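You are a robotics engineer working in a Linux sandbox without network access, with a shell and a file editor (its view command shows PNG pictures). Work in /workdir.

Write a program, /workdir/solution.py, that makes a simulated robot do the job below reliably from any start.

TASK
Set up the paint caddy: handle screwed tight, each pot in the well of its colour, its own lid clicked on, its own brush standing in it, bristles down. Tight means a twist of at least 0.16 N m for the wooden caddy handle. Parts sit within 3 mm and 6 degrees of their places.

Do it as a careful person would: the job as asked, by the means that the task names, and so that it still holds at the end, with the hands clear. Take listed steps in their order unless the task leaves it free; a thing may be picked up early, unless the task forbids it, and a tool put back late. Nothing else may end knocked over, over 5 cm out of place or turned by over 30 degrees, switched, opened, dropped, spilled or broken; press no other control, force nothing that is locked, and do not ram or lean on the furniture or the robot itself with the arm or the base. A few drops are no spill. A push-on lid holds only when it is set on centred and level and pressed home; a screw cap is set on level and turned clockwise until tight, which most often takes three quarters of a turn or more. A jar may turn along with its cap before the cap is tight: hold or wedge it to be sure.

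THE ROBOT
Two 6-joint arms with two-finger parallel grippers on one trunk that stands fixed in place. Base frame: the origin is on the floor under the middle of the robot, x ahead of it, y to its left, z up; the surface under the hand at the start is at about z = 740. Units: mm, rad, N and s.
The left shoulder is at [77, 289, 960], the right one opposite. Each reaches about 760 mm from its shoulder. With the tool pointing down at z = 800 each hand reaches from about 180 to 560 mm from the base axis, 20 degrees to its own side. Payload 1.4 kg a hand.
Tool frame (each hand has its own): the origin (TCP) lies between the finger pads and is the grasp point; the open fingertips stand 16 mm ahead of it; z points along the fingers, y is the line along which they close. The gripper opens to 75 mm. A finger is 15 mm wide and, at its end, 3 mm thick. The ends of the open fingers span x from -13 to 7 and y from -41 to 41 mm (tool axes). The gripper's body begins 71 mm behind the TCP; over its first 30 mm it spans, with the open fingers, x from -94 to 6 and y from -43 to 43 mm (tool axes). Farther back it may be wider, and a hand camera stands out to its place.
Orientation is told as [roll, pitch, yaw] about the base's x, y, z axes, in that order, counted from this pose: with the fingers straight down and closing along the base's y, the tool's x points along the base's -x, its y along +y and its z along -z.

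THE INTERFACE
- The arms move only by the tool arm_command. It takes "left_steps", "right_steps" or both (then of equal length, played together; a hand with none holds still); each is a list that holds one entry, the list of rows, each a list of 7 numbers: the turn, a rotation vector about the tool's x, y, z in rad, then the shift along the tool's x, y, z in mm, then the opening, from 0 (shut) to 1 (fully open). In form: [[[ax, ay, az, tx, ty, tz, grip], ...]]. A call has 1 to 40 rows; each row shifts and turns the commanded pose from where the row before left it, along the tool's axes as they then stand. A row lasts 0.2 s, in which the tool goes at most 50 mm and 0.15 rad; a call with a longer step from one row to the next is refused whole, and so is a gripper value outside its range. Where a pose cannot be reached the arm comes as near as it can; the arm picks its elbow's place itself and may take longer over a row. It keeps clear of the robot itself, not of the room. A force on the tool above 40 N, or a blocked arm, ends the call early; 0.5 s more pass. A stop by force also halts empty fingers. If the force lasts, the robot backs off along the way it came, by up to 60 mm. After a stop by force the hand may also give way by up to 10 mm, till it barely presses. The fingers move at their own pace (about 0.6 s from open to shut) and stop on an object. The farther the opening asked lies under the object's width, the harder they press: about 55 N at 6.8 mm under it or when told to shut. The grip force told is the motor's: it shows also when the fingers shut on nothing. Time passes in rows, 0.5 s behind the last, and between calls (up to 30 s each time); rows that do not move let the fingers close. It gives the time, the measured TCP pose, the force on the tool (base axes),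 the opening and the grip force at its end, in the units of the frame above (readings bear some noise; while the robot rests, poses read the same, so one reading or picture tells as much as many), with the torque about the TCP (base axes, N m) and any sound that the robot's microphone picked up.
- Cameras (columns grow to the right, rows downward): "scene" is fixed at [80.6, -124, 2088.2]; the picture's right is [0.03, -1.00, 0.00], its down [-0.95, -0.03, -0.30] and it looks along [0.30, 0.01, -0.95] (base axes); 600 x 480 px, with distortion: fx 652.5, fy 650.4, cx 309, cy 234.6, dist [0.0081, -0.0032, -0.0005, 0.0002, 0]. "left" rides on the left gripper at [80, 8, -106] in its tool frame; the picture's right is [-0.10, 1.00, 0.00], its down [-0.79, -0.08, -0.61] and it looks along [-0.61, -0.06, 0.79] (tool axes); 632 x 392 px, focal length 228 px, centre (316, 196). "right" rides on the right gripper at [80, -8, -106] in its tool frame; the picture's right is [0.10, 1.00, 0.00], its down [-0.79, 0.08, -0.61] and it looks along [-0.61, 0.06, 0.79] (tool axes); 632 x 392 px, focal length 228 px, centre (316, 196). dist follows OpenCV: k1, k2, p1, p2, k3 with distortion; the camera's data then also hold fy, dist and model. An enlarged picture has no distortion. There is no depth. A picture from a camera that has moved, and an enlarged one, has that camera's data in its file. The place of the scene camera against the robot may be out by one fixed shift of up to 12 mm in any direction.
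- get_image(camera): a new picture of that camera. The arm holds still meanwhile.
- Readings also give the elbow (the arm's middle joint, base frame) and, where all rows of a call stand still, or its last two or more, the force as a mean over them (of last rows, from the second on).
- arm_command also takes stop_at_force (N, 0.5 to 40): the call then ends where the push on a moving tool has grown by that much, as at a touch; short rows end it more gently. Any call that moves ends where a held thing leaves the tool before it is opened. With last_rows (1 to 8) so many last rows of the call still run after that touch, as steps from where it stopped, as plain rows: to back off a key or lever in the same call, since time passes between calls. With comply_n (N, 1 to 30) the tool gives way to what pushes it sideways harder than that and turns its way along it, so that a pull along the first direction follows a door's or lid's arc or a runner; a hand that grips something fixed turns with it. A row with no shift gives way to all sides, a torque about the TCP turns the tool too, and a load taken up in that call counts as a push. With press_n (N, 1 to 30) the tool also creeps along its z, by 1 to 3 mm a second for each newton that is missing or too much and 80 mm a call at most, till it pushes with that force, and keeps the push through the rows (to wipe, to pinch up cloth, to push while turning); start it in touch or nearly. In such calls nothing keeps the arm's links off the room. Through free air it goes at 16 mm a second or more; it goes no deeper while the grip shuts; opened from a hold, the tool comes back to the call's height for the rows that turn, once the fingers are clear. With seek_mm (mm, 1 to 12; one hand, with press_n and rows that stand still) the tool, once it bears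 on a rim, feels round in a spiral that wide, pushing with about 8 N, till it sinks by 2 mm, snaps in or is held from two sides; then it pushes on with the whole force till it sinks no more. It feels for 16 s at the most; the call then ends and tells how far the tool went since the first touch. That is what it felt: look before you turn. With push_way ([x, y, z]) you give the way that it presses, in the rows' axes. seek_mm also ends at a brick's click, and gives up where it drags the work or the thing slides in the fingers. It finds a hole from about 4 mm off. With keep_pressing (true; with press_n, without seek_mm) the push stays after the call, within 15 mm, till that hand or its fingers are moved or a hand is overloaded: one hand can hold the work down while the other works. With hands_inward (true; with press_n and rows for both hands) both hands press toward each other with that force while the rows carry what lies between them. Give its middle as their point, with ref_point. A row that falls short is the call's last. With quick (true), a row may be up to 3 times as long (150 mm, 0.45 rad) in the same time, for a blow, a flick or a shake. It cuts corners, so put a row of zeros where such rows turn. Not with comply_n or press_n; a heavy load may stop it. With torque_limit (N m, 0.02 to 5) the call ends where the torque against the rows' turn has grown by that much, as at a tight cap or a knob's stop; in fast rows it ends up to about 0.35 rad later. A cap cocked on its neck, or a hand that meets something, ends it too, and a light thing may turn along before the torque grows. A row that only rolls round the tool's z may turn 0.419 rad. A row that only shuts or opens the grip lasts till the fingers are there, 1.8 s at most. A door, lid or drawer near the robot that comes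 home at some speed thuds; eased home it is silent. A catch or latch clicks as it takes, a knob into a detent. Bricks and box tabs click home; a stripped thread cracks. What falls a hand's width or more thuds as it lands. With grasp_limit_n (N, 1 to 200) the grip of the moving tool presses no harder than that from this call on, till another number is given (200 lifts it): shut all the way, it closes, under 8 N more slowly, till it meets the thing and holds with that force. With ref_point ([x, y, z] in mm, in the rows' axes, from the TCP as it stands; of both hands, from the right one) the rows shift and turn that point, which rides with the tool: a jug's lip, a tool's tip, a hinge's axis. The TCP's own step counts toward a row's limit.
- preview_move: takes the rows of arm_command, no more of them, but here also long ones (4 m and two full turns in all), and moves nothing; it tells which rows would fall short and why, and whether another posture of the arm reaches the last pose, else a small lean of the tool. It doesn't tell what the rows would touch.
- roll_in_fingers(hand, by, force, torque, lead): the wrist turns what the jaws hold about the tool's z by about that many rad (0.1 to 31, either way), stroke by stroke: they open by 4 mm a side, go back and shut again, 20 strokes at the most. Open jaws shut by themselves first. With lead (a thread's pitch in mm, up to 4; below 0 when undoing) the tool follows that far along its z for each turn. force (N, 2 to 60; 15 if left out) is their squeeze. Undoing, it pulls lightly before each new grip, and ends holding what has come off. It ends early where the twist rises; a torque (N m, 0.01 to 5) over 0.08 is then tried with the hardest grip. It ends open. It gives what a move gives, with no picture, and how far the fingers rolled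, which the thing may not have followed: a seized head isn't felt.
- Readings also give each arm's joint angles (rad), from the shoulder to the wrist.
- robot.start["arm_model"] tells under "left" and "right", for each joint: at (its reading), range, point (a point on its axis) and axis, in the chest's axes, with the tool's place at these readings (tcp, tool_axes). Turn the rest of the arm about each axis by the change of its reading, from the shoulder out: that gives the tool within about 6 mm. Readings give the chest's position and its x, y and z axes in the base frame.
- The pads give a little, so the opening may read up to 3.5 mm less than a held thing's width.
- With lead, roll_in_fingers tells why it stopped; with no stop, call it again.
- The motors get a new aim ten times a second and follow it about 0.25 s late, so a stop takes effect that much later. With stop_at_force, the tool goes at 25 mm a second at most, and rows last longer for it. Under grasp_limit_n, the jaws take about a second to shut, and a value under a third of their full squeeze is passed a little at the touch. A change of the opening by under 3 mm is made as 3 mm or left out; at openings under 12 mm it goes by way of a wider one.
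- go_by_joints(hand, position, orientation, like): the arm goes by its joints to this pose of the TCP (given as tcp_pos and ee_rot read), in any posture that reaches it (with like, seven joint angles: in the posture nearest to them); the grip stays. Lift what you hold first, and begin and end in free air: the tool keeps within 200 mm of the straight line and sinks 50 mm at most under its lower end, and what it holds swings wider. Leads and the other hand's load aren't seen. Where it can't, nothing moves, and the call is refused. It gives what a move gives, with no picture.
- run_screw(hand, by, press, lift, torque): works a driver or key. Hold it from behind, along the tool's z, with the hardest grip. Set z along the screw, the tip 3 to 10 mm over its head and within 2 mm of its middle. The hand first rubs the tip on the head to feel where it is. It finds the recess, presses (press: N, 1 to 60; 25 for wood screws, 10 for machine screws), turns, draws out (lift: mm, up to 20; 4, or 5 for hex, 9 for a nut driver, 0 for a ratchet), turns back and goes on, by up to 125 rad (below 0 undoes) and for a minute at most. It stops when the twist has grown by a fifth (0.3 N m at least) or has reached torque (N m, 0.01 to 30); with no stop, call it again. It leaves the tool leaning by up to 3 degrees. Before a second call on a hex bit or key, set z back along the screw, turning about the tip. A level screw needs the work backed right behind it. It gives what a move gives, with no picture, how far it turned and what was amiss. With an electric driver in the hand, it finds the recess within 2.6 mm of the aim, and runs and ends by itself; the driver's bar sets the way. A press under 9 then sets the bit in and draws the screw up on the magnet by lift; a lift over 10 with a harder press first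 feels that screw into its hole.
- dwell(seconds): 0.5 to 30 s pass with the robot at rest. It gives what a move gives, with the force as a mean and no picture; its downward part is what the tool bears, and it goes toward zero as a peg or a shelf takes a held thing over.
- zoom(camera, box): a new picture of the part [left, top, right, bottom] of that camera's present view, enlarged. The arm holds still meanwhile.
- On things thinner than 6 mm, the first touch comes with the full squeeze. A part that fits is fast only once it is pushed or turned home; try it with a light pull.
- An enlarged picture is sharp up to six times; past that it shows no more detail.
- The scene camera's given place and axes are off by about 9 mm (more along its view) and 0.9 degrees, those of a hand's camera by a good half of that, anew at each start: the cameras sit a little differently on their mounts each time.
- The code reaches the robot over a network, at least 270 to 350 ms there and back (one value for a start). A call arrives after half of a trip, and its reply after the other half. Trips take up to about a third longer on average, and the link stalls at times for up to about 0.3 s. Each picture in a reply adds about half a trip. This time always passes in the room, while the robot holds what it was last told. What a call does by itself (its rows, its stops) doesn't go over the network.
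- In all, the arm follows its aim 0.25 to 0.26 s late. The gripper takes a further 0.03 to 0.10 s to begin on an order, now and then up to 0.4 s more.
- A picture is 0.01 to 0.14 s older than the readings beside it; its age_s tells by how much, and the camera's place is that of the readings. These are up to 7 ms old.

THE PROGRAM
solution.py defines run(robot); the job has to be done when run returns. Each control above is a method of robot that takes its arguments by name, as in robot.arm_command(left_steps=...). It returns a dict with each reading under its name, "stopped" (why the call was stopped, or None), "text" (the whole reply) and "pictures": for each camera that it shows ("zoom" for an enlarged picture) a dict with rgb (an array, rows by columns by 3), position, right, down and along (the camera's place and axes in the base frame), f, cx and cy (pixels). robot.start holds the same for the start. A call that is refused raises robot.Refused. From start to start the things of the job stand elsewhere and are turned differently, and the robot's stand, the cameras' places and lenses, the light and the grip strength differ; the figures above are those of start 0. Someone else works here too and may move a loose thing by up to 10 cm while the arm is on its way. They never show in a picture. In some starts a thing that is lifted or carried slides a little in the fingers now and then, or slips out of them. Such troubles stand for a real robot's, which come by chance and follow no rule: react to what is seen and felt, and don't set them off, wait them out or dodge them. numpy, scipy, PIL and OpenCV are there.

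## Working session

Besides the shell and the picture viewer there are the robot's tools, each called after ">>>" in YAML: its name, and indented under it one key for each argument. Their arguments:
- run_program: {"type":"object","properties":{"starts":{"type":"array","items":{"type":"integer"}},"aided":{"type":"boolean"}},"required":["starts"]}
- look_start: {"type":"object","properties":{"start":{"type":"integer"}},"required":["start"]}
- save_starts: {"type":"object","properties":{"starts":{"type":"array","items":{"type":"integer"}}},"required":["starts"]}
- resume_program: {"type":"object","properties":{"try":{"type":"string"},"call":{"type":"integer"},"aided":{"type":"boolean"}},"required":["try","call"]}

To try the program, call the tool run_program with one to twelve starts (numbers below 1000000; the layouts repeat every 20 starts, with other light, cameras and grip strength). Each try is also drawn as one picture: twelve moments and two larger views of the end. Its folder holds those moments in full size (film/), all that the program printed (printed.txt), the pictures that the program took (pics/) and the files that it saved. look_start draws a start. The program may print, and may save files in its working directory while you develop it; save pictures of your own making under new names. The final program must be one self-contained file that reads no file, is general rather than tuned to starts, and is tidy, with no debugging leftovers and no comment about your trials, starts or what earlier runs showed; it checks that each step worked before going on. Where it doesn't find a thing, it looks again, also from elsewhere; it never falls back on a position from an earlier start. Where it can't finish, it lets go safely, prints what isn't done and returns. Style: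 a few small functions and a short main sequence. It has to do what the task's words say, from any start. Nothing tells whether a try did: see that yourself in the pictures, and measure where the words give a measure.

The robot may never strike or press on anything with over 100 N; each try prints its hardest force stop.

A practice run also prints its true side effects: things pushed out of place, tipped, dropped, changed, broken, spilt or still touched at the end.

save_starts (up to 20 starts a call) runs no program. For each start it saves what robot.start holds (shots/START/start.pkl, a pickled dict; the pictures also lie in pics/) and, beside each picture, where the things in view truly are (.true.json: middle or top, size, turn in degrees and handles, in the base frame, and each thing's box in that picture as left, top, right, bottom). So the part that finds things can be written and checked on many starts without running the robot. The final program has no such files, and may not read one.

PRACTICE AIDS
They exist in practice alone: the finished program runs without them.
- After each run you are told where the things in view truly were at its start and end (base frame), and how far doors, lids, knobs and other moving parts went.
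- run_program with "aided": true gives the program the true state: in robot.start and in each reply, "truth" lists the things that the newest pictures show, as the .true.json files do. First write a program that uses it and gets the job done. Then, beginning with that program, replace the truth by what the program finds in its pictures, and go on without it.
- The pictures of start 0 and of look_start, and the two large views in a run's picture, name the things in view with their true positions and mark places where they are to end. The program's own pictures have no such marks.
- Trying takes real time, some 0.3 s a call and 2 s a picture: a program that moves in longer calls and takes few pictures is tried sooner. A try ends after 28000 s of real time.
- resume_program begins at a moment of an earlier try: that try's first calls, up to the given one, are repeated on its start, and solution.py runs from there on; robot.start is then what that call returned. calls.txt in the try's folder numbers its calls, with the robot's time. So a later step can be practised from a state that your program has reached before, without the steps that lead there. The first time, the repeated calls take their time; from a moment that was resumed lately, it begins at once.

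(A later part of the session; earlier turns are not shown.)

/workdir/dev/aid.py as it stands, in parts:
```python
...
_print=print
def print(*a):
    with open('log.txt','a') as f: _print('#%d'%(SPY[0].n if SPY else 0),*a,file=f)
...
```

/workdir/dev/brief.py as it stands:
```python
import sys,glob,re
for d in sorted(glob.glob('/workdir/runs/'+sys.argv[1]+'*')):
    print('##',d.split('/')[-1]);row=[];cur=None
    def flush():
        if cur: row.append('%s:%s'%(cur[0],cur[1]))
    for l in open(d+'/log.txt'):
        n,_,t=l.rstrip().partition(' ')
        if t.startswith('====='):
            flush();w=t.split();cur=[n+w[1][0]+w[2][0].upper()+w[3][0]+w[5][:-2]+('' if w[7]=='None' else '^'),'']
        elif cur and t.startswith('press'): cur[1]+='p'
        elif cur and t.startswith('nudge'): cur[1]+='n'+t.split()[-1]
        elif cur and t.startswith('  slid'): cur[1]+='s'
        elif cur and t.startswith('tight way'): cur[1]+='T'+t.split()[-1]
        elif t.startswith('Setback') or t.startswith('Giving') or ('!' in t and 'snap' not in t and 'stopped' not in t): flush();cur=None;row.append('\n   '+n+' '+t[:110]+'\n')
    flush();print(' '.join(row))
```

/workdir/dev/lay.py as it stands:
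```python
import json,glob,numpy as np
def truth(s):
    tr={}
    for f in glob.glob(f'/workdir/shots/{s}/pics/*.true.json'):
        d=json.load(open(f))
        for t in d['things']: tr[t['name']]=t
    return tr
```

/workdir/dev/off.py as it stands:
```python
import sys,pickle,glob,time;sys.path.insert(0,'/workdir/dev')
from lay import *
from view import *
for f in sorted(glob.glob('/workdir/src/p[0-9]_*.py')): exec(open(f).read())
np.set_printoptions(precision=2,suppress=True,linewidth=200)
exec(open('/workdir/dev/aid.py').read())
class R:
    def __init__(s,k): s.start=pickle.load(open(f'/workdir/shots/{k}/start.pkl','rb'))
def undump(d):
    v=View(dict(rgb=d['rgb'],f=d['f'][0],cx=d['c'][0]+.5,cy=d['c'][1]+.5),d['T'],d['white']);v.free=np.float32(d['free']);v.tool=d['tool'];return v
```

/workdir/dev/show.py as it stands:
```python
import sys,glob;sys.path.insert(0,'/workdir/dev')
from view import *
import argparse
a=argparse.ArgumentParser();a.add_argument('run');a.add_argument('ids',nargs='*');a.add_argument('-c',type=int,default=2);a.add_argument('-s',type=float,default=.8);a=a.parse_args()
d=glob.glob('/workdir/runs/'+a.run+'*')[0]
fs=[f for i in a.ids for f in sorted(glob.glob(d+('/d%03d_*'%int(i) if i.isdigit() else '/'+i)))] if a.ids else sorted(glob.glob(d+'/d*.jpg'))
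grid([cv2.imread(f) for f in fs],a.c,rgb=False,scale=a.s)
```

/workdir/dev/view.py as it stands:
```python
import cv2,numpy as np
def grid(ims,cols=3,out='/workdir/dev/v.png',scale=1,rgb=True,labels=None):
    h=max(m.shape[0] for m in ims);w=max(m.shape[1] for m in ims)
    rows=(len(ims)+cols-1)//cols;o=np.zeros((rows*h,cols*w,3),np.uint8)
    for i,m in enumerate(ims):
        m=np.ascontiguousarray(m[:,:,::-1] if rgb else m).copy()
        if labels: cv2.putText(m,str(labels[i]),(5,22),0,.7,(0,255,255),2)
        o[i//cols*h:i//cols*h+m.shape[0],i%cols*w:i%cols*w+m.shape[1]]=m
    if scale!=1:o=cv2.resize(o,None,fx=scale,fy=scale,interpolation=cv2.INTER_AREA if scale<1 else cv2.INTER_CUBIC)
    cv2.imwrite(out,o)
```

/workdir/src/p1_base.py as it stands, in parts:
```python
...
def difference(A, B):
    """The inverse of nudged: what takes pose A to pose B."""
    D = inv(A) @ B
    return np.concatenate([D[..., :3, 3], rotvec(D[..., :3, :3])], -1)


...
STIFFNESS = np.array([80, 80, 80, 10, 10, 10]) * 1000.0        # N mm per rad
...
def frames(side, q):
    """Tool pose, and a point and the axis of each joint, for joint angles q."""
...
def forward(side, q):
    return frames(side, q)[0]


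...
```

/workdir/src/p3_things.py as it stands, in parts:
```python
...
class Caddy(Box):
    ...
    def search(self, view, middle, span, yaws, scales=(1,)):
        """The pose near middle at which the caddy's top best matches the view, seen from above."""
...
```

>>> run_program:
  starts: [51,55,60,66,68,72]
  aided: true

```text
start 51: the program ran to its end; ended at 1615 s after 766 calls; force stops 0; side effects: none; picture: runs/030_start51/film.png
truly, at the start (base frame, mm): paint caddy middle [450.0, 32.0, 764.0], turned -103.0 degrees; red paint pot middle [421.0, 338.0, 771.0], turned 103.0 degrees; red chubby brush middle [426.0, -340.0, 822.0], turned -62.0 degrees; yellow paint pot middle [270.0, 314.0, 771.0], turned 16.0 degrees; yellow chubby brush middle [448.0, -380.0, 822.0], turned -62.0 degrees; green paint pot middle [585.0, 75.0, 771.0], turned -70.0 degrees; green chubby brush middle [470.0, -420.0, 822.0], turned -62.0 degrees; blue paint pot middle [559.0, 331.0, 771.0], turned 106.0 degrees; blue chubby brush middle [404.0, -299.0, 822.0], turned -62.0 degrees; wooden caddy handle middle [597.0, -190.0, 757.0], turned -75.0 degrees; red funnel lid middle [604.0, -76.0, 751.0], turned -127.0 degrees; yellow funnel lid middle [282.0, -63.0, 751.0], turned 165.0 degrees; green funnel lid middle [314.0, -187.0, 751.0], turned 106.0 degrees; blue funnel lid middle [309.0, 66.0, 751.0], turned 20.0 degrees; brush block middle [437.0, -360.0, 764.0], turned -62.0 degrees
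truly, at the end (base frame, mm): paint caddy middle [450.0, 31.0, 764.0], turned -103.0 degrees; red paint pot middle [487.0, 162.0, 779.0], turned 73.0 degrees; red chubby brush middle [488.0, 161.0, 827.0], turned 45.0 degrees; yellow paint pot middle [470.0, 89.0, 779.0], turned 52.0 degrees; yellow chubby brush middle [471.0, 91.0, 827.0], turned -3.0 degrees; green paint pot middle [442.0, -31.0, 779.0], turned -78.0 degrees; green chubby brush middle [441.0, -32.0, 826.0], turned -7.0 degrees; blue paint pot middle [424.0, -104.0, 779.0], turned 38.0 degrees; blue chubby brush middle [424.0, -105.0, 827.0], turned -38.0 degrees; wooden caddy handle middle [456.0, 30.0, 827.0], turned -32.0 degrees; red funnel lid middle [487.0, 162.0, 811.0], turned -75.0 degrees; yellow funnel lid middle [470.0, 89.0, 811.0], turned 123.0 degrees; green funnel lid middle [442.0, -31.0, 811.0], turned 146.0 degrees; blue funnel lid middle [424.0, -104.0, 811.0], turned -12.0 degrees; brush block middle [437.0, -360.0, 764.0], turned -62.0 degrees
Setback: the right arm was stopped: stopped in row 6 (right hand): the arm was blocked; the commanded pose is now the measured one
Not done: []

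start 55: the program ran to its end; ended at 1377 s after 680 calls; force stops 0; side effects: none; picture: runs/030_start55/film.png
truly, at the start (base frame, mm): paint caddy middle [430.0, 150.0, 764.0], turned -90.0 degrees; red paint pot middle [357.0, 497.0, 771.0], turned 9.0 degrees; red chubby brush middle [531.0, -158.0, 822.0], turned -128.0 degrees; yellow paint pot middle [321.0, 203.0, 771.0], turned 174.0 degrees; yellow chubby brush middle [503.0, -195.0, 822.0], turned -128.0 degrees; green paint pot middle [440.0, 408.0, 771.0], turned -53.0 degrees; green chubby brush middle [475.0, -231.0, 822.0], turned -128.0 degrees; blue paint pot middle [528.0, 169.0, 771.0], turned -39.0 degrees; blue chubby brush middle [559.0, -122.0, 822.0], turned -128.0 degrees; wooden caddy handle middle [316.0, 93.0, 757.0], turned -129.0 degrees; red funnel lid middle [364.0, -127.0, 751.0], turned -102.0 degrees; yellow funnel lid middle [332.0, 391.0, 751.0], turned 18.0 degrees; green funnel lid middle [532.0, 34.0, 751.0], turned -23.0 degrees; blue funnel lid middle [230.0, 252.0, 751.0], turned -58.0 degrees; brush block middle [517.0, -176.0, 764.0], turned -128.0 degrees; leaflet middle [694.0, 172.0, 873.0], turned -93.0 degrees
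truly, at the end (base frame, mm): paint caddy middle [430.0, 149.0, 764.0], turned -90.0 degrees; red paint pot middle [436.0, 287.0, 779.0], turned -26.0 degrees; red chubby brush middle [435.0, 287.0, 827.0], turned -98.0 degrees; yellow paint pot middle [436.0, 211.0, 779.0], turned -93.0 degrees; yellow chubby brush middle [438.0, 210.0, 826.0], turned -100.0 degrees; green paint pot middle [436.0, 87.0, 779.0], turned -109.0 degrees; green chubby brush middle [437.0, 89.0, 827.0], turned -86.0 degrees; blue paint pot middle [436.0, 12.0, 779.0], turned -65.0 degrees; blue chubby brush middle [436.0, 11.0, 827.0], turned -103.0 degrees; wooden caddy handle middle [436.0, 149.0, 827.0], turned -51.0 degrees; red funnel lid middle [436.0, 287.0, 811.0], turned -54.0 degrees; yellow funnel lid middle [436.0, 211.0, 811.0], turned -86.0 degrees; green funnel lid middle [436.0, 87.0, 811.0], turned -59.0 degrees; blue funnel lid middle [436.0, 12.0, 811.0], turned -136.0 degrees
Not done: []

start 60: the program ran to its end; ended at 2056 s after 911 calls; force stops 0; side effects: none; picture: runs/030_start60/film.png
truly, at the start (base frame, mm): paint caddy middle [535.0, -65.0, 764.0], turned -91.0 degrees; red paint pot middle [466.0, 194.0, 771.0], turned 69.0 degrees; red chubby brush middle [428.0, -357.0, 822.0], turned -58.0 degrees; yellow paint pot middle [611.0, 162.0, 771.0], turned 90.0 degrees; yellow chubby brush middle [453.0, -396.0, 822.0], turned -58.0 degrees; green paint pot middle [498.0, 281.0, 771.0], turned -71.0 degrees; green chubby brush middle [478.0, -434.0, 822.0], turned -58.0 degrees; blue paint pot middle [375.0, 276.0, 771.0], turned 108.0 degrees; blue chubby brush middle [404.0, -318.0, 822.0], turned -58.0 degrees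; wooden caddy handle middle [394.0, 52.0, 757.0], turned -2.0 degrees; red funnel lid middle [668.0, -171.0, 751.0], turned 99.0 degrees; yellow funnel lid middle [348.0, 163.0, 751.0], turned 162.0 degrees; green funnel lid middle [327.0, -100.0, 751.0], turned -168.0 degrees; blue funnel lid middle [635.0, 14.0, 751.0], turned -88.0 degrees; brush block middle [441.0, -376.0, 764.0], turned -58.0 degrees
truly, at the end (base frame, mm): paint caddy middle [525.0, -11.0, 764.0], turned -89.0 degrees; red paint pot middle [528.0, 127.0, 779.0], turned 49.0 degrees; red chubby brush middle [428.0, -357.0, 822.0], turned -58.0 degrees; yellow paint pot middle [404.0, 225.0, 771.0], turned 73.0 degrees; yellow chubby brush middle [453.0, -396.0, 822.0], turned -58.0 degrees; green paint pot middle [532.0, -73.0, 779.0], turned -46.0 degrees; green chubby brush middle [478.0, -434.0, 822.0], turned -58.0 degrees; blue paint pot middle [533.0, -148.0, 779.0], turned 73.0 degrees; blue chubby brush middle [404.0, -318.0, 822.0], turned -58.0 degrees; wooden caddy handle middle [531.0, -11.0, 827.0], turned -79.0 degrees; red funnel lid middle [528.0, 127.0, 811.0], turned 99.0 degrees; yellow funnel lid middle [404.0, 225.0, 803.0], turned 174.0 degrees; green funnel lid middle [327.0, -100.0, 751.0], turned -168.0 degrees; blue funnel lid middle [407.0, -33.0, 751.0], turned -106.0 degrees; brush block middle [441.0, -376.0, 764.0], turned -58.0 degrees
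Setback: the right arm was stopped: stopped in row 6 (right hand): the arm was blocked; the commanded pose is now the measured one
Setback: the left arm was stopped: stopped in row 6 (left hand): the arm was blocked; the commanded pose is now the measured one
Setback: the yellow lid is not where it was
Setback: the yellow pot is not to be seen
Setback: the yellow pot is not to be seen
Setback: the yellow pot is not to be seen
Setback: the yellow pot is not to be seen
Setback: the yellow pot is not to be seen
Setback: the yellow pot is not where it was
Setback: the yellow pot is not to be seen
Not done: ['yellow pot', 'yellow lid', 'green lid', 'blue lid', 'red brush', 'yellow brush', 'green brush', 'blue brush']

start 66: the program ran to its end; ended at 2347 s after 1041 calls; force stops 0; side effects: none; picture: runs/030_start66/film.png
truly, at the start (base frame, mm): paint caddy middle [667.0, -200.0, 764.0], turned 93.0 degrees; red paint pot middle [392.0, 344.0, 771.0], turned 156.0 degrees; red chubby brush middle [455.0, -326.0, 822.0], turned -89.0 degrees; yellow paint pot middle [571.0, 241.0, 771.0], turned 22.0 degrees; yellow chubby brush middle [456.0, -372.0, 822.0], turned -89.0 degrees; green paint pot middle [608.0, 334.0, 771.0], turned -9.0 degrees; green chubby brush middle [457.0, -418.0, 822.0], turned -89.0 degrees; blue paint pot middle [543.0, 19.0, 771.0], turned 149.0 degrees; blue chubby brush middle [455.0, -280.0, 822.0], turned -89.0 degrees; wooden caddy handle middle [329.0, -241.0, 757.0], turned 123.0 degrees; red funnel lid middle [674.0, 129.0, 751.0], turned 85.0 degrees; yellow funnel lid middle [501.0, -84.0, 751.0], turned 98.0 degrees; green funnel lid middle [544.0, -178.0, 751.0], turned -41.0 degrees; blue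 funnel lid middle [380.0, 32.0, 751.0], turned 8.0 degrees; brush block middle [456.0, -349.0, 764.0], turned -89.0 degrees
truly, at the end (base frame, mm): paint caddy middle [666.0, -200.0, 764.0], turned 93.0 degrees; red paint pot middle [383.0, -125.0, 771.0], turned 87.0 degrees; red chubby brush middle [455.0, -326.0, 822.0], turned -89.0 degrees; yellow paint pot middle [663.0, -262.0, 779.0], turned -9.0 degrees; yellow chubby brush middle [456.0, -372.0, 822.0], turned -89.0 degrees; green paint pot middle [656.0, -137.0, 779.0], turned -180.0 degrees; green chubby brush middle [457.0, -418.0, 822.0], turned -89.0 degrees; blue paint pot middle [653.0, -62.0, 779.0], turned 115.0 degrees; blue chubby brush middle [455.0, -280.0, 822.0], turned -89.0 degrees; wooden caddy handle middle [660.0, -200.0, 827.0], turned -76.0 degrees; red funnel lid middle [383.0, -125.0, 803.0], turned 33.0 degrees; yellow funnel lid middle [501.0, -84.0, 751.0], turned 98.0 degrees; green funnel lid middle [544.0, -178.0, 751.0], turned -41.0 degrees; blue funnel lid middle [380.0, 32.0, 751.0], turned 8.0 degrees; brush block middle [456.0, -349.0, 764.0], turned -89.0 degrees
Setback: the right arm was stopped: stopped in row 6 (right hand): the arm was blocked; the commanded pose is now the measured one
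Setback: the right arm was stopped: stopped in row 6 (right hand): the arm was blocked; the commanded pose is now the measured one
Setback: the right arm was stopped: stopped in row 6 (right hand): the arm was blocked; the commanded pose is now the measured one
Setback: the right arm was stopped: stopped in row 6 (right hand): the arm was blocked; the commanded pose is now the measured one
Setback: the right arm was stopped: stopped in row 6 (right hand): the arm was blocked; the commanded pose is now the measured one
Setback: the red lid is not where it was
Setback: the red pot is not to be seen
Setback: the red pot is not where it was
Setback: the red pot is not where it was
Setback: the red pot is not where it was
Not done: ['red pot', 'red lid', 'yellow lid', 'green lid', 'blue lid', 'red brush', 'yellow brush', 'green brush', 'blue brush']

start 68: the program ran to its end; ended at 1529 s after 682 calls; force stops 0; side effects: caddy brush yellow is still touched; picture: runs/030_start68/film.png
truly, at the start (base frame, mm): paint caddy middle [560.0, -290.0, 764.0], turned -91.0 degrees; red paint pot middle [309.0, 279.0, 771.0], turned 3.0 degrees; red chubby brush middle [460.0, -292.0, 822.0], turned -90.0 degrees; yellow paint pot middle [553.0, 188.0, 771.0], turned -124.0 degrees; yellow chubby brush middle [460.0, -338.0, 822.0], turned -90.0 degrees; green paint pot middle [637.0, 220.0, 771.0], turned -46.0 degrees; green chubby brush middle [460.0, -384.0, 822.0], turned -90.0 degrees; blue paint pot middle [512.0, 378.0, 771.0], turned 95.0 degrees; blue chubby brush middle [460.0, -246.0, 822.0], turned -90.0 degrees; wooden caddy handle middle [275.0, -122.0, 757.0], turned -98.0 degrees; red funnel lid middle [397.0, 109.0, 751.0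], turned 151.0 degrees; yellow funnel lid middle [496.0, 85.0, 751.0], turned -169.0 degrees; green funnel lid middle [280.0, 42.0, 751.0], turned -127.0 degrees; blue funnel lid middle [496.0, -2.0, 751.0], turned -20.0 degrees; brush block middle [460.0, -315.0, 764.0], turned -90.0 degrees
truly, at the end (base frame, mm): paint caddy middle [561.0, -290.0, 764.0], turned -91.0 degrees; red paint pot middle [568.0, -153.0, 779.0], turned -60.0 degrees; red chubby brush middle [567.0, -154.0, 826.0], turned -24.0 degrees; yellow paint pot middle [567.0, -228.0, 779.0], turned 127.0 degrees; yellow chubby brush middle [533.0, -237.0, 898.0], turned -20.0 degrees; green paint pot middle [566.0, -352.0, 779.0], turned -84.0 degrees; green chubby brush middle [460.0, -384.0, 822.0], turned -90.0 degrees; blue paint pot middle [565.0, -427.0, 779.0], turned 18.0 degrees; blue chubby brush middle [460.0, -246.0, 822.0], turned -90.0 degrees; wooden caddy handle middle [567.0, -290.0, 827.0], turned -81.0 degrees; red funnel lid middle [568.0, -153.0, 811.0], turned 121.0 degrees; yellow funnel lid middle [567.0, -228.0, 811.0], turned 100.0 degrees; green funnel lid middle [566.0, -352.0, 811.0], turned -140.0 degrees; blue funnel lid middle [565.0, -427.0, 811.0], turned -63.0 degrees; brush block middle [460.0, -315.0, 764.0], turned -90.0 degrees; leaflet middle [736.0, -50.0, 873.0], turned -88.0 degrees
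Setback: the fingers did not get around the red pot
Setback: the caddy is not where it was
Setback: there is nowhere to put the yellow brush down
Setback: there is nowhere to put the yellow brush down
Setback: there is nowhere to put the yellow brush down
Setback: there is nowhere to put the yellow brush down
Setback: there is nowhere to put the yellow brush down
Setback: there is nowhere to put the yellow brush down
Setback: there is nowhere to put the yellow brush down
Setback: there is nowhere to put the yellow brush down
Not done: ['yellow brush', 'green brush', 'blue brush']

start 72: the program ran to its end; ended at 1568 s after 746 calls; force stops 0; side effects: none; picture: runs/030_start72/film.png
truly, at the start (base frame, mm): paint caddy middle [530.0, 0.0, 764.0], turned -90.0 degrees; red paint pot middle [512.0, 400.0, 771.0], turned 93.0 degrees; red chubby brush middle [518.0, -344.0, 822.0], turned -119.0 degrees; yellow paint pot middle [409.0, 218.0, 771.0], turned 1.0 degrees; yellow chubby brush middle [495.0, -384.0, 822.0], turned -119.0 degrees; green paint pot middle [639.0, 170.0, 771.0], turned -163.0 degrees; green chubby brush middle [473.0, -424.0, 822.0], turned -119.0 degrees; blue paint pot middle [634.0, 16.0, 771.0], turned 148.0 degrees; blue chubby brush middle [540.0, -303.0, 822.0], turned -119.0 degrees; wooden caddy handle middle [419.0, 66.0, 757.0], turned -93.0 degrees; red funnel lid middle [421.0, -59.0, 751.0], turned 40.0 degrees; yellow funnel lid middle [502.0, 272.0, 751.0], turned -170.0 degrees; green funnel lid middle [397.0, -168.0, 751.0], turned 16.0 degrees; blue funnel lid middle [320.0, 109.0, 751.0], turned -132.0 degrees; brush block middle [507.0, -364.0, 764.0], turned -119.0 degrees
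truly, at the end (base frame, mm): paint caddy middle [530.0, -1.0, 764.0], turned -90.0 degrees; red paint pot middle [536.0, 136.0, 779.0], turned 64.0 degrees; red chubby brush middle [536.0, 135.0, 826.0], turned -138.0 degrees; yellow paint pot middle [536.0, 61.0, 779.0], turned -37.0 degrees; yellow chubby brush middle [537.0, 60.0, 826.0], turned -34.0 degrees; green paint pot middle [535.0, -63.0, 779.0], turned -83.0 degrees; green chubby brush middle [537.0, -63.0, 827.0], turned -78.0 degrees; blue paint pot middle [535.0, -138.0, 779.0], turned -139.0 degrees; blue chubby brush middle [534.0, -138.0, 827.0], turned -101.0 degrees; wooden caddy handle middle [536.0, -1.0, 827.0], turned 126.0 degrees; red funnel lid middle [536.0, 136.0, 811.0], turned 73.0 degrees; yellow funnel lid middle [536.0, 61.0, 811.0], turned 136.0 degrees; green funnel lid middle [535.0, -63.0, 811.0], turned 64.0 degrees; blue funnel lid middle [535.0, -138.0, 811.0], turned -170.0 degrees; brush block middle [506.0, -364.0, 764.0], turned -119.0 degrees
Setback: the fingers did not get around the red pot
Not done: []
```

```bash
cd /workdir && python3 dev/brief.py 030 | grep -v "not to be seen\|^ *$\|nowhere" | cut -c1-260; grep -h -B4 "STOPPED.*blocked" runs/030*/log.txt | cut -c1-90
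```

```text
## 030_start51
#97bHr19^: #115bHl15:pn0.31 #326rPl8:p #350yPl0:p #374gPr45:p #399bPl23:p #424rLr45:ssspsp 
   #451 Setback: the right arm was stopped: stopped in row 6 (right hand): the arm was blocked; the commanded pose is 
 #507rLl15:p #533yLl15:T1.6ppp #568gLr15:p #597bLr15:p #624rBr45:sp #648yBr38:p #672gBr15:p #696bBr15:p
## 030_start55
#97bHl38^:ss #116bHl15:pn0.32 #332rPl0:p #355yPl0:p #378gPl0:p #401bPl15:p #424rLl15:p #451yLl15:pp #483gLl15:p #510bLl7:p #535rBl52:p #560yBl60:p #584gBr30:p #610bBr23:p
## 030_start60
#97bLl38^:s #116bHl45^: #134bHr30:ppppn0.3 #363rPl23:p #388yPl38:p #411gPl60:T3.6p #434bPr52:p #460rLr45:ssp 
   #480 Setback: the right arm was stopped: stopped in row 6 (right hand): the arm was blocked; the commanded pose is 
 #536rLl30:p #561yLl30:p 
   #583 Setback: the left arm was stopped: stopped in row 6 (left hand): the arm was blocked; the commanded pose is no
   #593 Setback: the yellow lid is not where it was
 #861yPl30: 
   #863 Setback: the yellow pot is not where it was
## 030_start66
#99bHr28^: #117bHr52:pn0.31 #331rPl15^: #351rPr38:p #376yPl15^: #396yPr60:T0.2T6.9p #421gPl23^:ss #441gPr52:p #466bPr45:p #489rLl45^: #510rLr38:p 
   #532 Setback: the right arm was stopped: stopped in row 6 (right hand): the arm was blocked; the commanded pose is 
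 #588rLr38:p 
   #608 Setback: the right arm was stopped: stopped in row 6 (right hand): the arm was blocked; the commanded pose is 
 #664rLr38:ssp 
   #684 Setback: the right arm was stopped: stopped in row 6 (right hand): the arm was blocked; the commanded pose is 
 #740rLr38:p 
   #760 Setback: the right arm was stopped: stopped in row 6 (right hand): the arm was blocked; the commanded pose is 
 #817rLr38:p 
   #837 Setback: the right arm was stopped: stopped in row 6 (right hand): the arm was blocked; the commanded pose is 
   #847 Setback: the red lid is not where it was
 #939rPr38: 
   #941 Setback: the red pot is not where it was
 #989rPr38: 
   #991 Setback: the red pot is not where it was
 #1039rPr38: 
   #1041 Setback: the red pot is not where it was
## 030_start68
#99bHr23^: #117bHr23:ppn0.27n0.75 #338rPr45: 
   #345 Setback: the fingers did not get around the red pot
 #393rPr45:p #416yPr52:p #440gPl38^: #460gPr38:p #485bPl15^:ss #505bPr23:p #530rLr23:p #557yLr30:p #582gLr30:p #609bLr23:p #635rBr30:p #659yBr23: 
   #674 Setback: the caddy is not where it was
## 030_start72
#97bHl23^: #115bHl38:spppn0.28n0.54 #331rPl15: 
   #338 Setback: the fingers did not get around the red pot
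 #386rPl15:p 
   #406    ! left hand out of reach, approached as far as the arm can: row 1 (row 1: the arm can't take that pose from
 #409yPl30:p #433gPl60:T1.5p #456bPl60:p #480rLl15:p #507yLl23:p #533gLr23:p #561bLr15:psppp #604rBr52:sp #628yBr45:p #652gBr30:p #676bBr23:sssp
#446 pot 14 1.0 [ 0.1 -0.5 -0. ]
#447 down 4 [0.2 0.3 5.9] [-0.1  0.3  0.7]
#448 press [ 0.  -0.4  4.9] [-1.9 -1.6  2.7]
#450 click 10 [-0.4 -0.7  2.4] [-1.9 -1.7  9.5] 
#451    STOPPED stopped in row 6 (right hand): the arm was blocked; the commanded pose is 
--
#475 pot 25 0.96 [ 0.3  0.8 -0. ]
#476 down 4 [-0.3 -0.6  2.8] [-0.2  0.2  0.8]
#477 press [-0.5 -0.5 -0. ] [-0.5 -0.3  4. ]
#479 click 10 [-0.8 -0.9 -3.2] [-1.8 -0.6 12.5] 
#480    STOPPED stopped in row 6 (right hand): the arm was blocked; the commanded pose is 
--
#578 press [-0.7  0.3  2.1] [ 0.7 -0.3  3.6]
#580 click 10 [-0.9 -0.6 -0.5] [-0.9  1.  14.6] 
#581 click 16 [-0.5  0.1 -2.2] [-2.9  1.9 17.2] 
#582 click 20 [-2.5  1.4 -3.9] [ 0.5 -0.5 17.3] 
#583    STOPPED stopped in row 6 (left hand): the arm was blocked; the commanded pose is n
--
#527 pot 30 1.0 [ 0.3  0.5 -0. ]
#528 down 4 [ 0.3 -0.9  7. ] [-0.8  0.3  1.7]
#529 press [-1.5  0.4  0.8] [-1.2 -0.1  1.6]
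#531 click 10 [-2.6  0.5 -2.3] [2.6 0.  7.9] 
#532    STOPPED stopped in row 6 (right hand): the arm was blocked; the commanded pose is 
--
#603 pot 31 0.94 [-0.1 -0.1 -0. ]
#604 down 4 [-0.4 -0.3  4.8] [ 0.1 -0.1  0.9]
#605 press [-1.3 -0.8  0.2] [0.  0.6 2.5]
#607 click 10 [-1.5 -1.  -2.9] [-1.6  0.4 11.4] 
#608    STOPPED stopped in row 6 (right hand): the arm was blocked; the commanded pose is 
--
#679 pot 30 1.0 [-0.2 -0.2  0. ]
#680 down 4 [ 3.1 -0.8 -0.3] [ 0.4 -0.1  5.2]
#681 press [ 0.7 -0.7  0.2] [ 2.9 -0.2  1.8]
#683 click 10 [-1.  -0.7 -1.8] [ 2.9 -0.4  7.7] 
#684    STOPPED stopped in row 6 (right hand): the arm was blocked; the commanded pose is 
--
#755 pot 31 1.0 [ 0.1  0.1 -0. ]
#756 down 4 [ 0.1 -1.1  5.3] [0.3 0.1 0.8]
#757 press [-1.5 -1.4  3. ] [3.3 0.6 0.4]
#759 click 10 [-1.9  0.2 -2.4] [-2.9  0.1  9. ] 
#760    STOPPED stopped in row 6 (right hand): the arm was blocked; the commanded pose is 
--
#832 pot 29 1.0 [ 0.2  0.2 -0. ]
#833 down 4 [-0.7  0.2  3.5] [ 0.2 -0.   0.5]
#834 press [-1.3  0.2  0.1] [-0.1 -0.   3.5]
#836 click 10 [-1.7  0.1 -3.2] [-1.5 -0.2 14.1] 
#837    STOPPED stopped in row 6 (right hand): the arm was blocked; the commanded pose is 
```

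```bash
cd /workdir && grep -A22 "^#531 " runs/030_start66/replies.txt | cut -c1-220 | head -50; cat > /tmp/a.py <<'E'
exec(open('/workdir/dev/off.py').read())
import re
rows=[]
for d in sorted(glob.glob('/workdir/runs/029*')+glob.glob('/workdir/runs/030*')):
    rep={int(b.split(' ')[0]):b for b in open(d+'/replies.txt').read().split('\n#')[1:]}
    L=open(d+'/log.txt').read().split('\n');last=0
    for i,l in enumerate(L):
        m=re.match(r'#(\d+) click (\d+)',l);blk='STOPPED' in l and 'blocked' in l
        if m or blk:
            n=int(l.split()[0][1:]);p=int(m[2]) if m else {10:16,16:20,20:24,24:28,28:32}[last];last=p
            side='left' if 'left_steps' in rep[n].split('\n')[0] else 'right'
            q=np.delete(eval(re.search(side+r'_joint angles: (\[.*?\])',rep[n-1])[1]),2)
            T,pts,ax=frames(side,q);give=np.cross(ax,T[:3,3]-pts)[:,2]/STIFFNESS
            x=difference(T,forward(side,q-give*p))
            rows.append((norm(x[:3]),norm(x[3:]),abs(give*p).max(),p,blk,d[-2:],n))
rows.sort()
for r in rows[-45:]: _print(np.round(r[:3],3),*r[3:])
E
python3 /tmp/a.py
```

```text
#531 arm_command {'right_steps': 6}
clock: 1147.5
left_tcp_pos: [243.7, 490.6, 1035.1]
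left_ee_rot: [0.0, -0.272, 0.693]
left_contact_force: [-0.1, 0.0, 0.5]
left_mean force: [-0.07, 0.15, 0.04]
left_ft_torque: [0.01, 0.0, 0.0]
left_width: 66.1
left_gripper_force: 0.2
left_joint angles: [-0.805, -0.089, 0.0, 1.679, 1.281, 1.541, -0.108]
left_elbow: [57.2, 297.0, 1223.1]
right_tcp_pos: [656.5, -335.6, 826.2]
right_ee_rot: [-0.087, -0.686, -0.047]
right_contact_force: [2.2, -0.1, 8.1]
right_mean force: [2.61, 0.04, 7.87]
right_ft_torque: [-0.02, -0.07, -0.06]
right_width: 54.0
right_gripper_force: 56.2
right_joint angles: [-0.033, 0.969, 0.0, 1.122, 0.367, 1.667, 0.01]
right_elbow: [297.0, -308.0, 1110.1]
right joints allow a turn about the tool's z of: [2.094, -2.094]
chest position: [-0.2, 0.1, 960.1]
chest axes: [[1.0, 0.0, 0.0002], [0.0, 1.0, -0.0001], [-0.0002, 0.0001, 1.0]]
[90.2  0.2  0.1] 20 False 72 599
[91.1  0.3  0.1] 10 False 60 481
[92.8  0.3  0.1] 10 False 60 479
[93.3  0.3  0.1] 16 False 72 527
[94.3  0.3  0.1] 32 False 55 505
[94.4  0.3  0.1] 28 False 55 582
[95.5  0.3  0.2] 24 False 55 618
[96.2  0.3  0.1] 24 False 51 592
[96.8  0.3  0.1] 10 False 51 609
[97.4  0.3  0.1] 10 False 51 705
[98.2  0.3  0.1] 20 False 72 502
[99.1  0.3  0.1] 20 False 68 603
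[99.2  0.3  0.1] 24 False 69 697
[100.6   0.3   0.1] 20 False 68 630
[101.    0.3   0.1] 20 False 68 551
[101.2   0.3   0.2] 10 False 51 450
[101.4   0.3   0.1] 16 False 60 556
[102.7   0.3   0.2] 32 False 55 583
[105.2   0.3   0.1] 20 False 72 556
[107.9   0.3   0.2] 20 False 69 728
[108.6   0.3   0.1] 16 False 60 581
[109.4   0.3   0.2] 28 False 55 619
[115.2   0.3   0.1] 20 False 72 528
[115.7   0.4   0.1] 28 False 69 698
[119.4   0.3   0.1] 24 False 68 604
[121.9   0.3   0.1] 24 False 68 552
[124.5   0.3   0.2] 32 True 55 620
[126.    0.4   0.2] 24 False 69 729
[126.1   0.4   0.2] 32 False 69 699
[130.3   0.4   0.2] 16 True 66 760
[131.2   0.4   0.2] 16 True 66 837
[131.2   0.4   0.2] 16 True 66 540
[131.3   0.4   0.2] 16 True 66 608
[131.7   0.4   0.2] 16 True 66 616
[131.8   0.4   0.2] 16 True 66 532
[133.5   0.4   0.2] 20 False 60 582
[134.4   0.4   0.2] 16 True 66 684
[143.4   0.5   0.2] 28 False 69 730
[144.6   0.4   0.2] 16 True 60 482
[146.4   0.4   0.2] 16 True 60 480
[151.6   0.4   0.2] 16 True 51 610
[152.1   0.4   0.2] 16 True 51 706
[158.7   0.5   0.3] 16 True 51 451
[159.4   0.5   0.2] 24 True 60 583
[162.    0.5   0.2] 32 True 69 731
```

```bash
cd /workdir && sed -i 's/rows.append((norm(x\[:3\]),norm(x\[3:\]),abs(give\*p).max(),p,blk,d\[-2:\],n))/rows.append((norm(x[:3]),norm(x[3:]),abs(give*p).max(),p,blk,d[-2:],n,(give*p*1000).round().astype(int),l[-45:] if m else ""))/; s/for r in rows\[-45:\]: .*/for r in rows[-27:]: _print("%.0f %.3f %.3f"%r[:3],*r[3:])/' /tmp/a.py && python3 /tmp/a.py; grep -A30 "^#837 " runs/030_start66/replies.txt | grep -v "^left\|chest" | head -14;  grep -h "snap" runs/0[23]*/log.txt | grep click | sed 's/.*\] \[//; s/\].*//' | awk '{print $NF}' | sort -n | tr '\n' ' '; echo;  grep -h -B2 "click.*snap" runs/0[23]*/log.txt |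 grep click | grep -v snap | sed 's/.*\] \[//; s/\].*//' | awk '{print $NF}' | sort -n | tr '\n' ' '
```

```text
105 0.293 0.127 20 False 72 556 [   0 -127  -73  -91  -32   -1] [-2.1  0.  -5.1] [-1.6 -1.6 20.6] heard: snap
108 0.336 0.154 20 False 69 728 [   0 -109  -73 -154  -21    2] 8 click 20 [-3.5  1.3 -5.9] [-2.3  2.6 23.9] 
109 0.310 0.135 16 False 60 581 [   0 -109  -66 -135  -18   -1] 1 click 16 [-0.5  0.1 -2.2] [-2.9  1.9 17.2] 
109 0.283 0.177 28 False 55 619 [   0 -155  -82   16  177    1] 9 click 28 [-3.2  2.6 -7.2] [-0.1 -1.1 25.5] 
115 0.333 0.128 20 False 72 528 [   0 -127  -76 -128  -30   -3] [-3.8  1.2 -6. ] [-1.6  2.1 22.4] heard: snap
116 0.365 0.138 28 False 69 698 [   0 -138  -92 -136   -2    1] 8 click 28 [-5.2  2.  -9.1] [-2.9  2.2 28.1] 
119 0.344 0.143 24 False 68 604 [   0 -143  -85 -106  -88    4] [-3.1  0.7 -7.3] [-3.7 -0.5 24.9] heard: snap
122 0.340 0.150 24 False 68 552 [   0 -150  -86 -104   -5    1] [-3.7 -0.7 -6.7] [-4.  -1.8 24.7] heard: snap
125 0.327 0.201 32 True 55 620 [   0 -177  -94   13  201    0] 
126 0.395 0.179 24 False 69 729 [   0 -130  -86 -179  -24    2] lick 24 [ -5.9   2.5 -10.6] [-2.3  1.9 27.8] 
126 0.394 0.156 32 False 69 699 [   0 -156 -102 -136   -1    1] lick 32 [ -6.4   2.8 -10.5] [-2.8  1.7 37.3] 
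130 0.370 0.183 16 True 66 760 [   0 -115  -71 -183   23   -6] 
131 0.372 0.185 16 True 66 837 [   0 -115  -71 -185   20   -5] 
131 0.373 0.186 16 True 66 540 [   0 -115  -72 -186   22   -5] 
131 0.373 0.186 16 True 66 608 [   0 -115  -72 -186   18   -5] 
132 0.374 0.187 16 True 66 616 [   0 -115  -72 -187   20   -5] 
132 0.375 0.188 16 True 66 532 [   0 -115  -72 -188   19   -5] 
133 0.383 0.165 20 False 60 582 [   0 -136  -82 -165  -24   -1] 2 click 20 [-2.5  1.4 -3.9] [ 0.5 -0.5 17.3] 
134 0.384 0.196 16 True 66 684 [   0 -115  -72 -196   21   -5] 
143 0.451 0.201 28 False 69 730 [   0 -151  -99 -201  -28    3] lick 28 [ -6.7   3.1 -12.6] [-3.5  3.  35. ] 
145 0.413 0.223 16 True 60 482 [   0 -116  -74 -223   -4    2] 
146 0.418 0.227 16 True 60 480 [   0 -116  -74 -227    1    0] 
152 0.425 0.228 16 True 51 610 [   0 -121  -76 -228    1   -1] 
152 0.427 0.230 16 True 51 706 [   0 -121  -76 -230   -2   -1] 
159 0.451 0.254 16 True 51 451 [   0 -120  -78 -254   -4   -1] 
159 0.464 0.203 24 True 60 583 [   0 -162  -98 -203  -29   -1] 
162 0.514 0.229 32 True 69 731 [   0 -172 -113 -229  -31    3] 
#837 arm_command {'right_steps': 6}
clock: 1844.8
right_tcp_pos: [656.6, -333.1, 824.8]
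right_ee_rot: [-0.099, -0.689, -0.026]
right_contact_force: [-1.3, -0.3, 6.1]
right_mean force: [-1.95, -0.22, 20.44]
right_ft_torque: [0.09, 0.07, 0.02]
right_width: 53.9
right_gripper_force: 55.8
right_joint angles: [-0.028, 0.967, 0.0, 1.136, 0.349, 1.669, -0.002]
right_elbow: [297.1, -306.9, 1109.9]
right joints allow a turn about the tool's z of: [2.094, -2.094]
heard: snap
stops so far: 5
18.1 18.8 19.4 19.5 19.7 19.8 19.9 19.9 20. 20.5 20.6 20.8 20.8 20.8 21.4 21.4 22.4 22.5 22.7 23.4 23.8 24. 24.1 24.1 24.5 24.7 24.9 
9.3 9.6 10.5 11.2 11.8 11.9 13.6 13.6 13.8 14.1 14.2 14.5 15. 15.1 15.4 16.1 17.2 17.2 17.4 17.5 17.5 17.8 17.8 17.9 18.2 18.4 18.8 
```

```bash
cd /workdir && awk '/^#338 =====/,/^#346/' runs/030_start68/log.txt | head -12 | cut -c1-170; awk '/^#331 =====/,/^#339/' runs/030_start72/log.txt | head -8| cut -c1-170;  awk '/^#659 =====/,/^#680/' runs/030_start68/log.txt | head -16| cut -c1-170; grep -h "^#[0-9]* at " runs/030_start55/log.txt | cut -c1-60 | tr '\n' ' '; python3 dev/show.py 030_start68 'd67[0-9]*' -c 3 -s .55
```

```text
#338 ===== red pot right tilt 45.0 stop None
#340 see red pot 103 1.0 [ 4.5  0.5 -3.6] [325.5 276.8 767.4] ([309.0, 279.0, 771.0], 3.0, 0)
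#342 see red pot 110 0.98 [-1.6  1.1 -0.1] [324.  277.9 767.3] ([309.0, 279.0, 771.0], 3.0, 0)
#344 at [0.7 0.9 8.2] [-0.7 -2.   0.3]
#345 at [-0.   1.2  7.9] [-1.1 -2.1  0.6]
#345 Setback: the fingers did not get around the red pot
#393   seated brown handle 1159 0.85 [ 0.4  0.  -0.3] ([567.0, -290.0, 827.0], -81.0, 0)
#393 locate brush block [(0.55, 419, 0.79), (0.43, 254, 0.51), (0.43, 295, 0.5), (0.35, 260, 0.49), (0.33, 277, 0.47)]
#393   found brush block [ 472.6 -317.3  788. ] 1.0 ([460.0, -315.0, 764.0], -90.0, 0)
#393 locate red brush [(0.26, 43, 0.16), (0.25, 479, 0.98)]
#393   found red brush [ 472.2 -294.1  822.2] 1.0 ([460.0, -292.0, 822.0], -90.0, 0)
#393   found yellow brush [ 473.  -340.5  822.2] 1.0 ([460.0, -338.0, 822.0], -90.0, 0)
#331 ===== red pot left tilt 15.0 stop None
#333 see red pot 112 1.0 [-0.1  0.7 -1.9] [509.  397.8 769.1] ([512.0, 400.0, 771.0], 93.0, 0)
#335 see red pot 112 1.0 [ 0.3 -0.2  0.2] [509.3 397.6 769.2] ([512.0, 400.0, 771.0], 93.0, 0)
#337 at [-0.7  0.1  7.4] [-0.2 -0.3  0.7]
#338 at [-1.4  0.1  6.1] [-0.6 -0.5  0.5]
#338 Setback: the fingers did not get around the red pot
#386   seated brown handle 2142 0.94 [-0.5  0.2 -0.1] ([535.0, -1.0, 827.0], 126.0, 0)
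#386   found brush block [ 500.2 -366.8  788. ] 1.0 ([507.0, -364.0, 764.0], -119.0, 0)
#659 ===== yellow brush right tilt 23.0 stop None
#661 see yellow brush 121 1.0 [0.5 0.7 1.9] [ 472.5 -338.7  824.1] ([460.0, -338.0, 822.0], -90.0, 0)
#663 see yellow brush 119 0.99 [0.1 0.1 0.4] [ 472.3 -338.   824.5] ([460.0, -338.0, 822.0], -90.0, 0)
#665 at [-0.2 -0.2  0.7] [-0.1 -0.2  0.7]
#666 width 14.0
#668 held yellow brush 78 1.0 [0.4 0.1 0.5] [-0.3 -1.2] [ 472.2 -337.6  884. ] 2.7 ([460.0, -337.0, 883.0], -91.0, 1)
#671 held yellow brush 74 0.97 [0.3 0.1 0. ] [ 0.  -0.9] [ 540.7 -235.2  867.2] 12.3 ([529.0, -233.0, 865.0], -20.0, 15)
#671 caddy 238 0.88 [-0.3 -0.5  1. ] [ 574.3 -291.4  772.8] -90.8 ([561.0, -290.0, 764.0], -91.0, 0)
#672    stray [-13.5  -2.5  -0. ] [0. 0. 0.]
#674 held yellow brush 73 0.96 [0.2 0.2 0.2] [ 0.  -0.9] [ 562.6 -232.7  896.1] 5.3 ([552.0, -230.0, 896.0], -20.0, 8)
#674 caddy 99 0.6 [ 1.2  0.4 -0.5] [ 574.7 -292.7  772.3] -90.9 ([561.0, -290.0, 764.0], -91.0, 0)
#674 Setback: the caddy is not where it was
#675 Setback: there is nowhere to put the yellow brush down
#676 Setback: there is nowhere to put the yellow brush down
#677 Setback: there is nowhere to put the yellow brush down
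#678 Setback: there is nowhere to put the yellow brush down
#104 at [-0.9  0.1  1.2] [-0.4 -0.1  0.7] #122 at [ 0.4 -0.6  1.5] [ 0.2 -0.1  0.6] #338 at [1.2 0.5 0.7] [-0.2 -0.1  0.8] #361 at [0.6 0.4 0.7] [-0.1 -0.1  0.8] #384 at [1.7 1.  0.8] [-0.2  0.2  0.9] #407 at [-0.9  0.9  1.2] [-0.2  0.   0.7] #430 at [-1.   1.4 -1.3] [ 0.5 -0.4  0.8] #457 at [ 1.7  1.1 -0.6] [-0.1  0.4  0.7] #489 at [-3.   1.5 -0.9] [-0.4  0.   0.8] #490 at [ 0.6 -0.6  1. ] [-2.6  1.4  0.2] #516 at [ 1.8 -0.8 -1. ] [ 0.1 -0.5  0.6] #541 at [-2.8  2.7 -7. ] [-1.1  1.   0.5] #542 at [-0.4 -0.5  2.6] [ 0.2 -0.1 -0.8] #566 at [-1.3  0.9 -0.1] [ 0.5 -0.4  1. ] #592 at [1.3 0.3 0.3] [0.  0.1 0.4] #616 at [ 0.2 -0.3 -0. ] [0.1 0.1 0.6] 
```

View /workdir/dev/v.png

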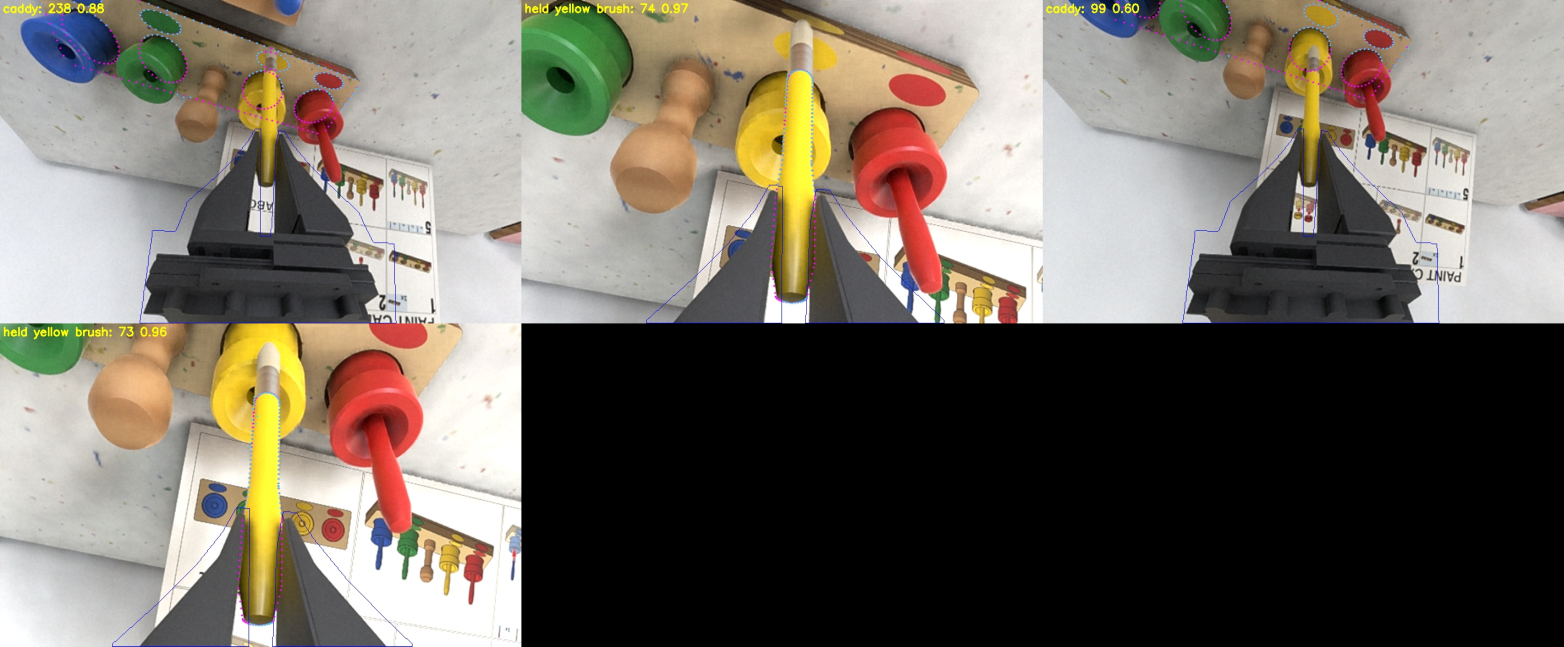

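```bash
cd /workdir && cat > dev/rp.py <<'E'
import sys,glob
d=glob.glob('/workdir/runs/'+sys.argv[1]+'*')[0];side=sys.argv[2]
rep={int(b.split(' ')[0]):b for b in ('\n'+open(d+'/replies.txt').read()).split('\n#')[1:]}
for n in range(int(sys.argv[3]),int(sys.argv[4])+1):
    L=rep[n].split('\n')
    if 'zoom' in L[0] or 'get_image' in L[0]: continue
    print(L[0][:60],*[l.replace(side+'_','').replace('joint angles','q').replace('contact_force','F') for l in L[1:] if l and not l.startswith(('left','right','chest','stops so')) or l.startswith(side) and any(k in l for k in ('tcp_pos','joint angles','contact_force','hand'))])
E
python3 dev/rp.py 030_start68 right 664 675 | cut -c1-250; python3 dev/rp.py 030_start68 right 336 347 | cut -c1-250; head -c 600 runs/030_start68/calls.txt
```

```text
664 arm_command {'right_steps': 8} clock: 1469.2 tcp_pos: [454.9, -329.8, 886.4] F: [0.7, -0.9, 1.1] q: [-0.016, 0.436, 0.0, 1.656, 0.862, 1.929, 0.991]
665 arm_command {'right_steps': 7} clock: 1471.5 tcp_pos: [453.6, -330.1, 874.9] F: [-0.2, 1.0, 0.9] q: [-0.016, 0.44, 0.0, 1.698, 0.808, 1.929, 0.979]
666 arm_command {'right_steps': 2, 'grasp_limit_n': 20} clock: 1474.4 tcp_pos: [453.2, -330.3, 872.5] F: [-0.4, 0.0, 1.3] q: [-0.014, 0.447, 0.0, 1.7, 0.806, 1.932, 0.974]
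667 arm_command {'right_steps': 10} clock: 1477.3 tcp_pos: [455.2, -330.8, 933.5] F: [-0.1, -0.2, -1.5] q: [-0.021, 0.394, 0.0, 1.524, 1.026, 1.922, 0.983]
669 arm_command {'right_steps': 17} clock: 1482.3 tcp_pos: [535.2, -231.1, 918.6] F: [-1.2, 0.2, 0.3] q: [0.145, 1.045, 0.0, 0.483, 1.475, 1.559, -0.063]
672 arm_command {'right_steps': 19} clock: 1488.5 tcp_pos: [551.8, -231.9, 948.3] F: [0.0, 0.9, -0.7] q: [0.138, 0.97, 0.0, 0.508, 1.4, 1.552, -0.066]
675 arm_command {'right_steps': 20} clock: 1494.7 tcp_pos: [536.0, -234.2, 950.9] F: [0.6, 0.3, -0.4] q: [0.136, 0.977, 0.0, 0.48, 1.482, 1.55, -0.07]
336 arm_command {'right_steps': 10} clock: 763.3 tcp_pos: [560.9, -291.1, 911.7] F: [-0.2, -0.4, -1.0] q: [0.005, 0.778, 0.0, 1.014, 0.995, 1.464, -0.255]
339 arm_command {'right_steps': 30} clock: 772.6 tcp_pos: [302.9, 267.9, 843.3] F: [0.1, -0.1, 0.9] q: [1.162, 0.977, 0.0, 1.075, 0.328, 1.555, 0.009]
341 arm_command {'right_steps': 6} clock: 775.3 tcp_pos: [312.0, 266.5, 831.0] F: [-0.1, 0.4, 0.9] q: [1.148, 0.993, 0.0, 1.101, 0.271, 1.555, -0.005]
343 arm_command {'right_steps': 7} clock: 778.1 tcp_pos: [310.7, 268.2, 809.1] F: [0.4, -0.2, 0.8] q: [1.148, 1.026, 0.0, 1.136, 0.197, 1.548, 0.007]
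344 arm_command {'right_steps': 8} clock: 780.7 tcp_pos: [313.6, 270.2, 800.7] F: [-1.7, -2.1, -0.2] q: [1.148, 1.047, 0.0, 1.134, 0.168, 1.557, 0.002]
345 arm_command {'right_steps': 5} clock: 782.6 tcp_pos: [312.4, 270.7, 800.5] F: [-0.8, -2.9, 0.4] q: [1.148, 1.047, 0.0, 1.133, 0.169, 1.548, 0.0]
346 arm_command {'right_steps': 2} clock: 783.8 tcp_pos: [312.5, 270.7, 800.4] F: [-1.4, -1.7, 0.7] q: [1.148, 1.047, 0.0, 1.133, 0.169, 1.548, 0.0]
347 arm_command {'right_steps': 11} clock: 786.9 tcp_pos: [312.7, 269.6, 850.9] F: [-0.6, 0.2, -0.5] q: [1.147, 0.962, 0.0, 1.093, 0.286, 1.546, -0.002]
1 2.8 s arm_command
2 6.3 s arm_command
3 10.0 s arm_command
4 10.4 s get_image
5 14.2 s arm_command
6 14.6 s get_image
7 18.2 s arm_command
8 18.7 s get_image
9 24.1 s arm_command
10 24.5 s get_image
11 28.3 s arm_command
12 28.6 s get_image
13 32.7 s arm_command
14 33.2 s get_image
15 36.7 s arm_command
16 37.1 s get_image
17 41.6 s arm_command
18 42.0 s get_image
19 47.2 s arm_command
20 47.6 s get_image
21 52.1 s arm_command
22 52.5 s get_image
23 56.1 s arm_command
24 56.5 s get_image
25 60.0 s arm_command
26 60.4 s get_image
27 64.2 s arm_command
28 64.6 s get_image
29 71.3 s arm_command
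```

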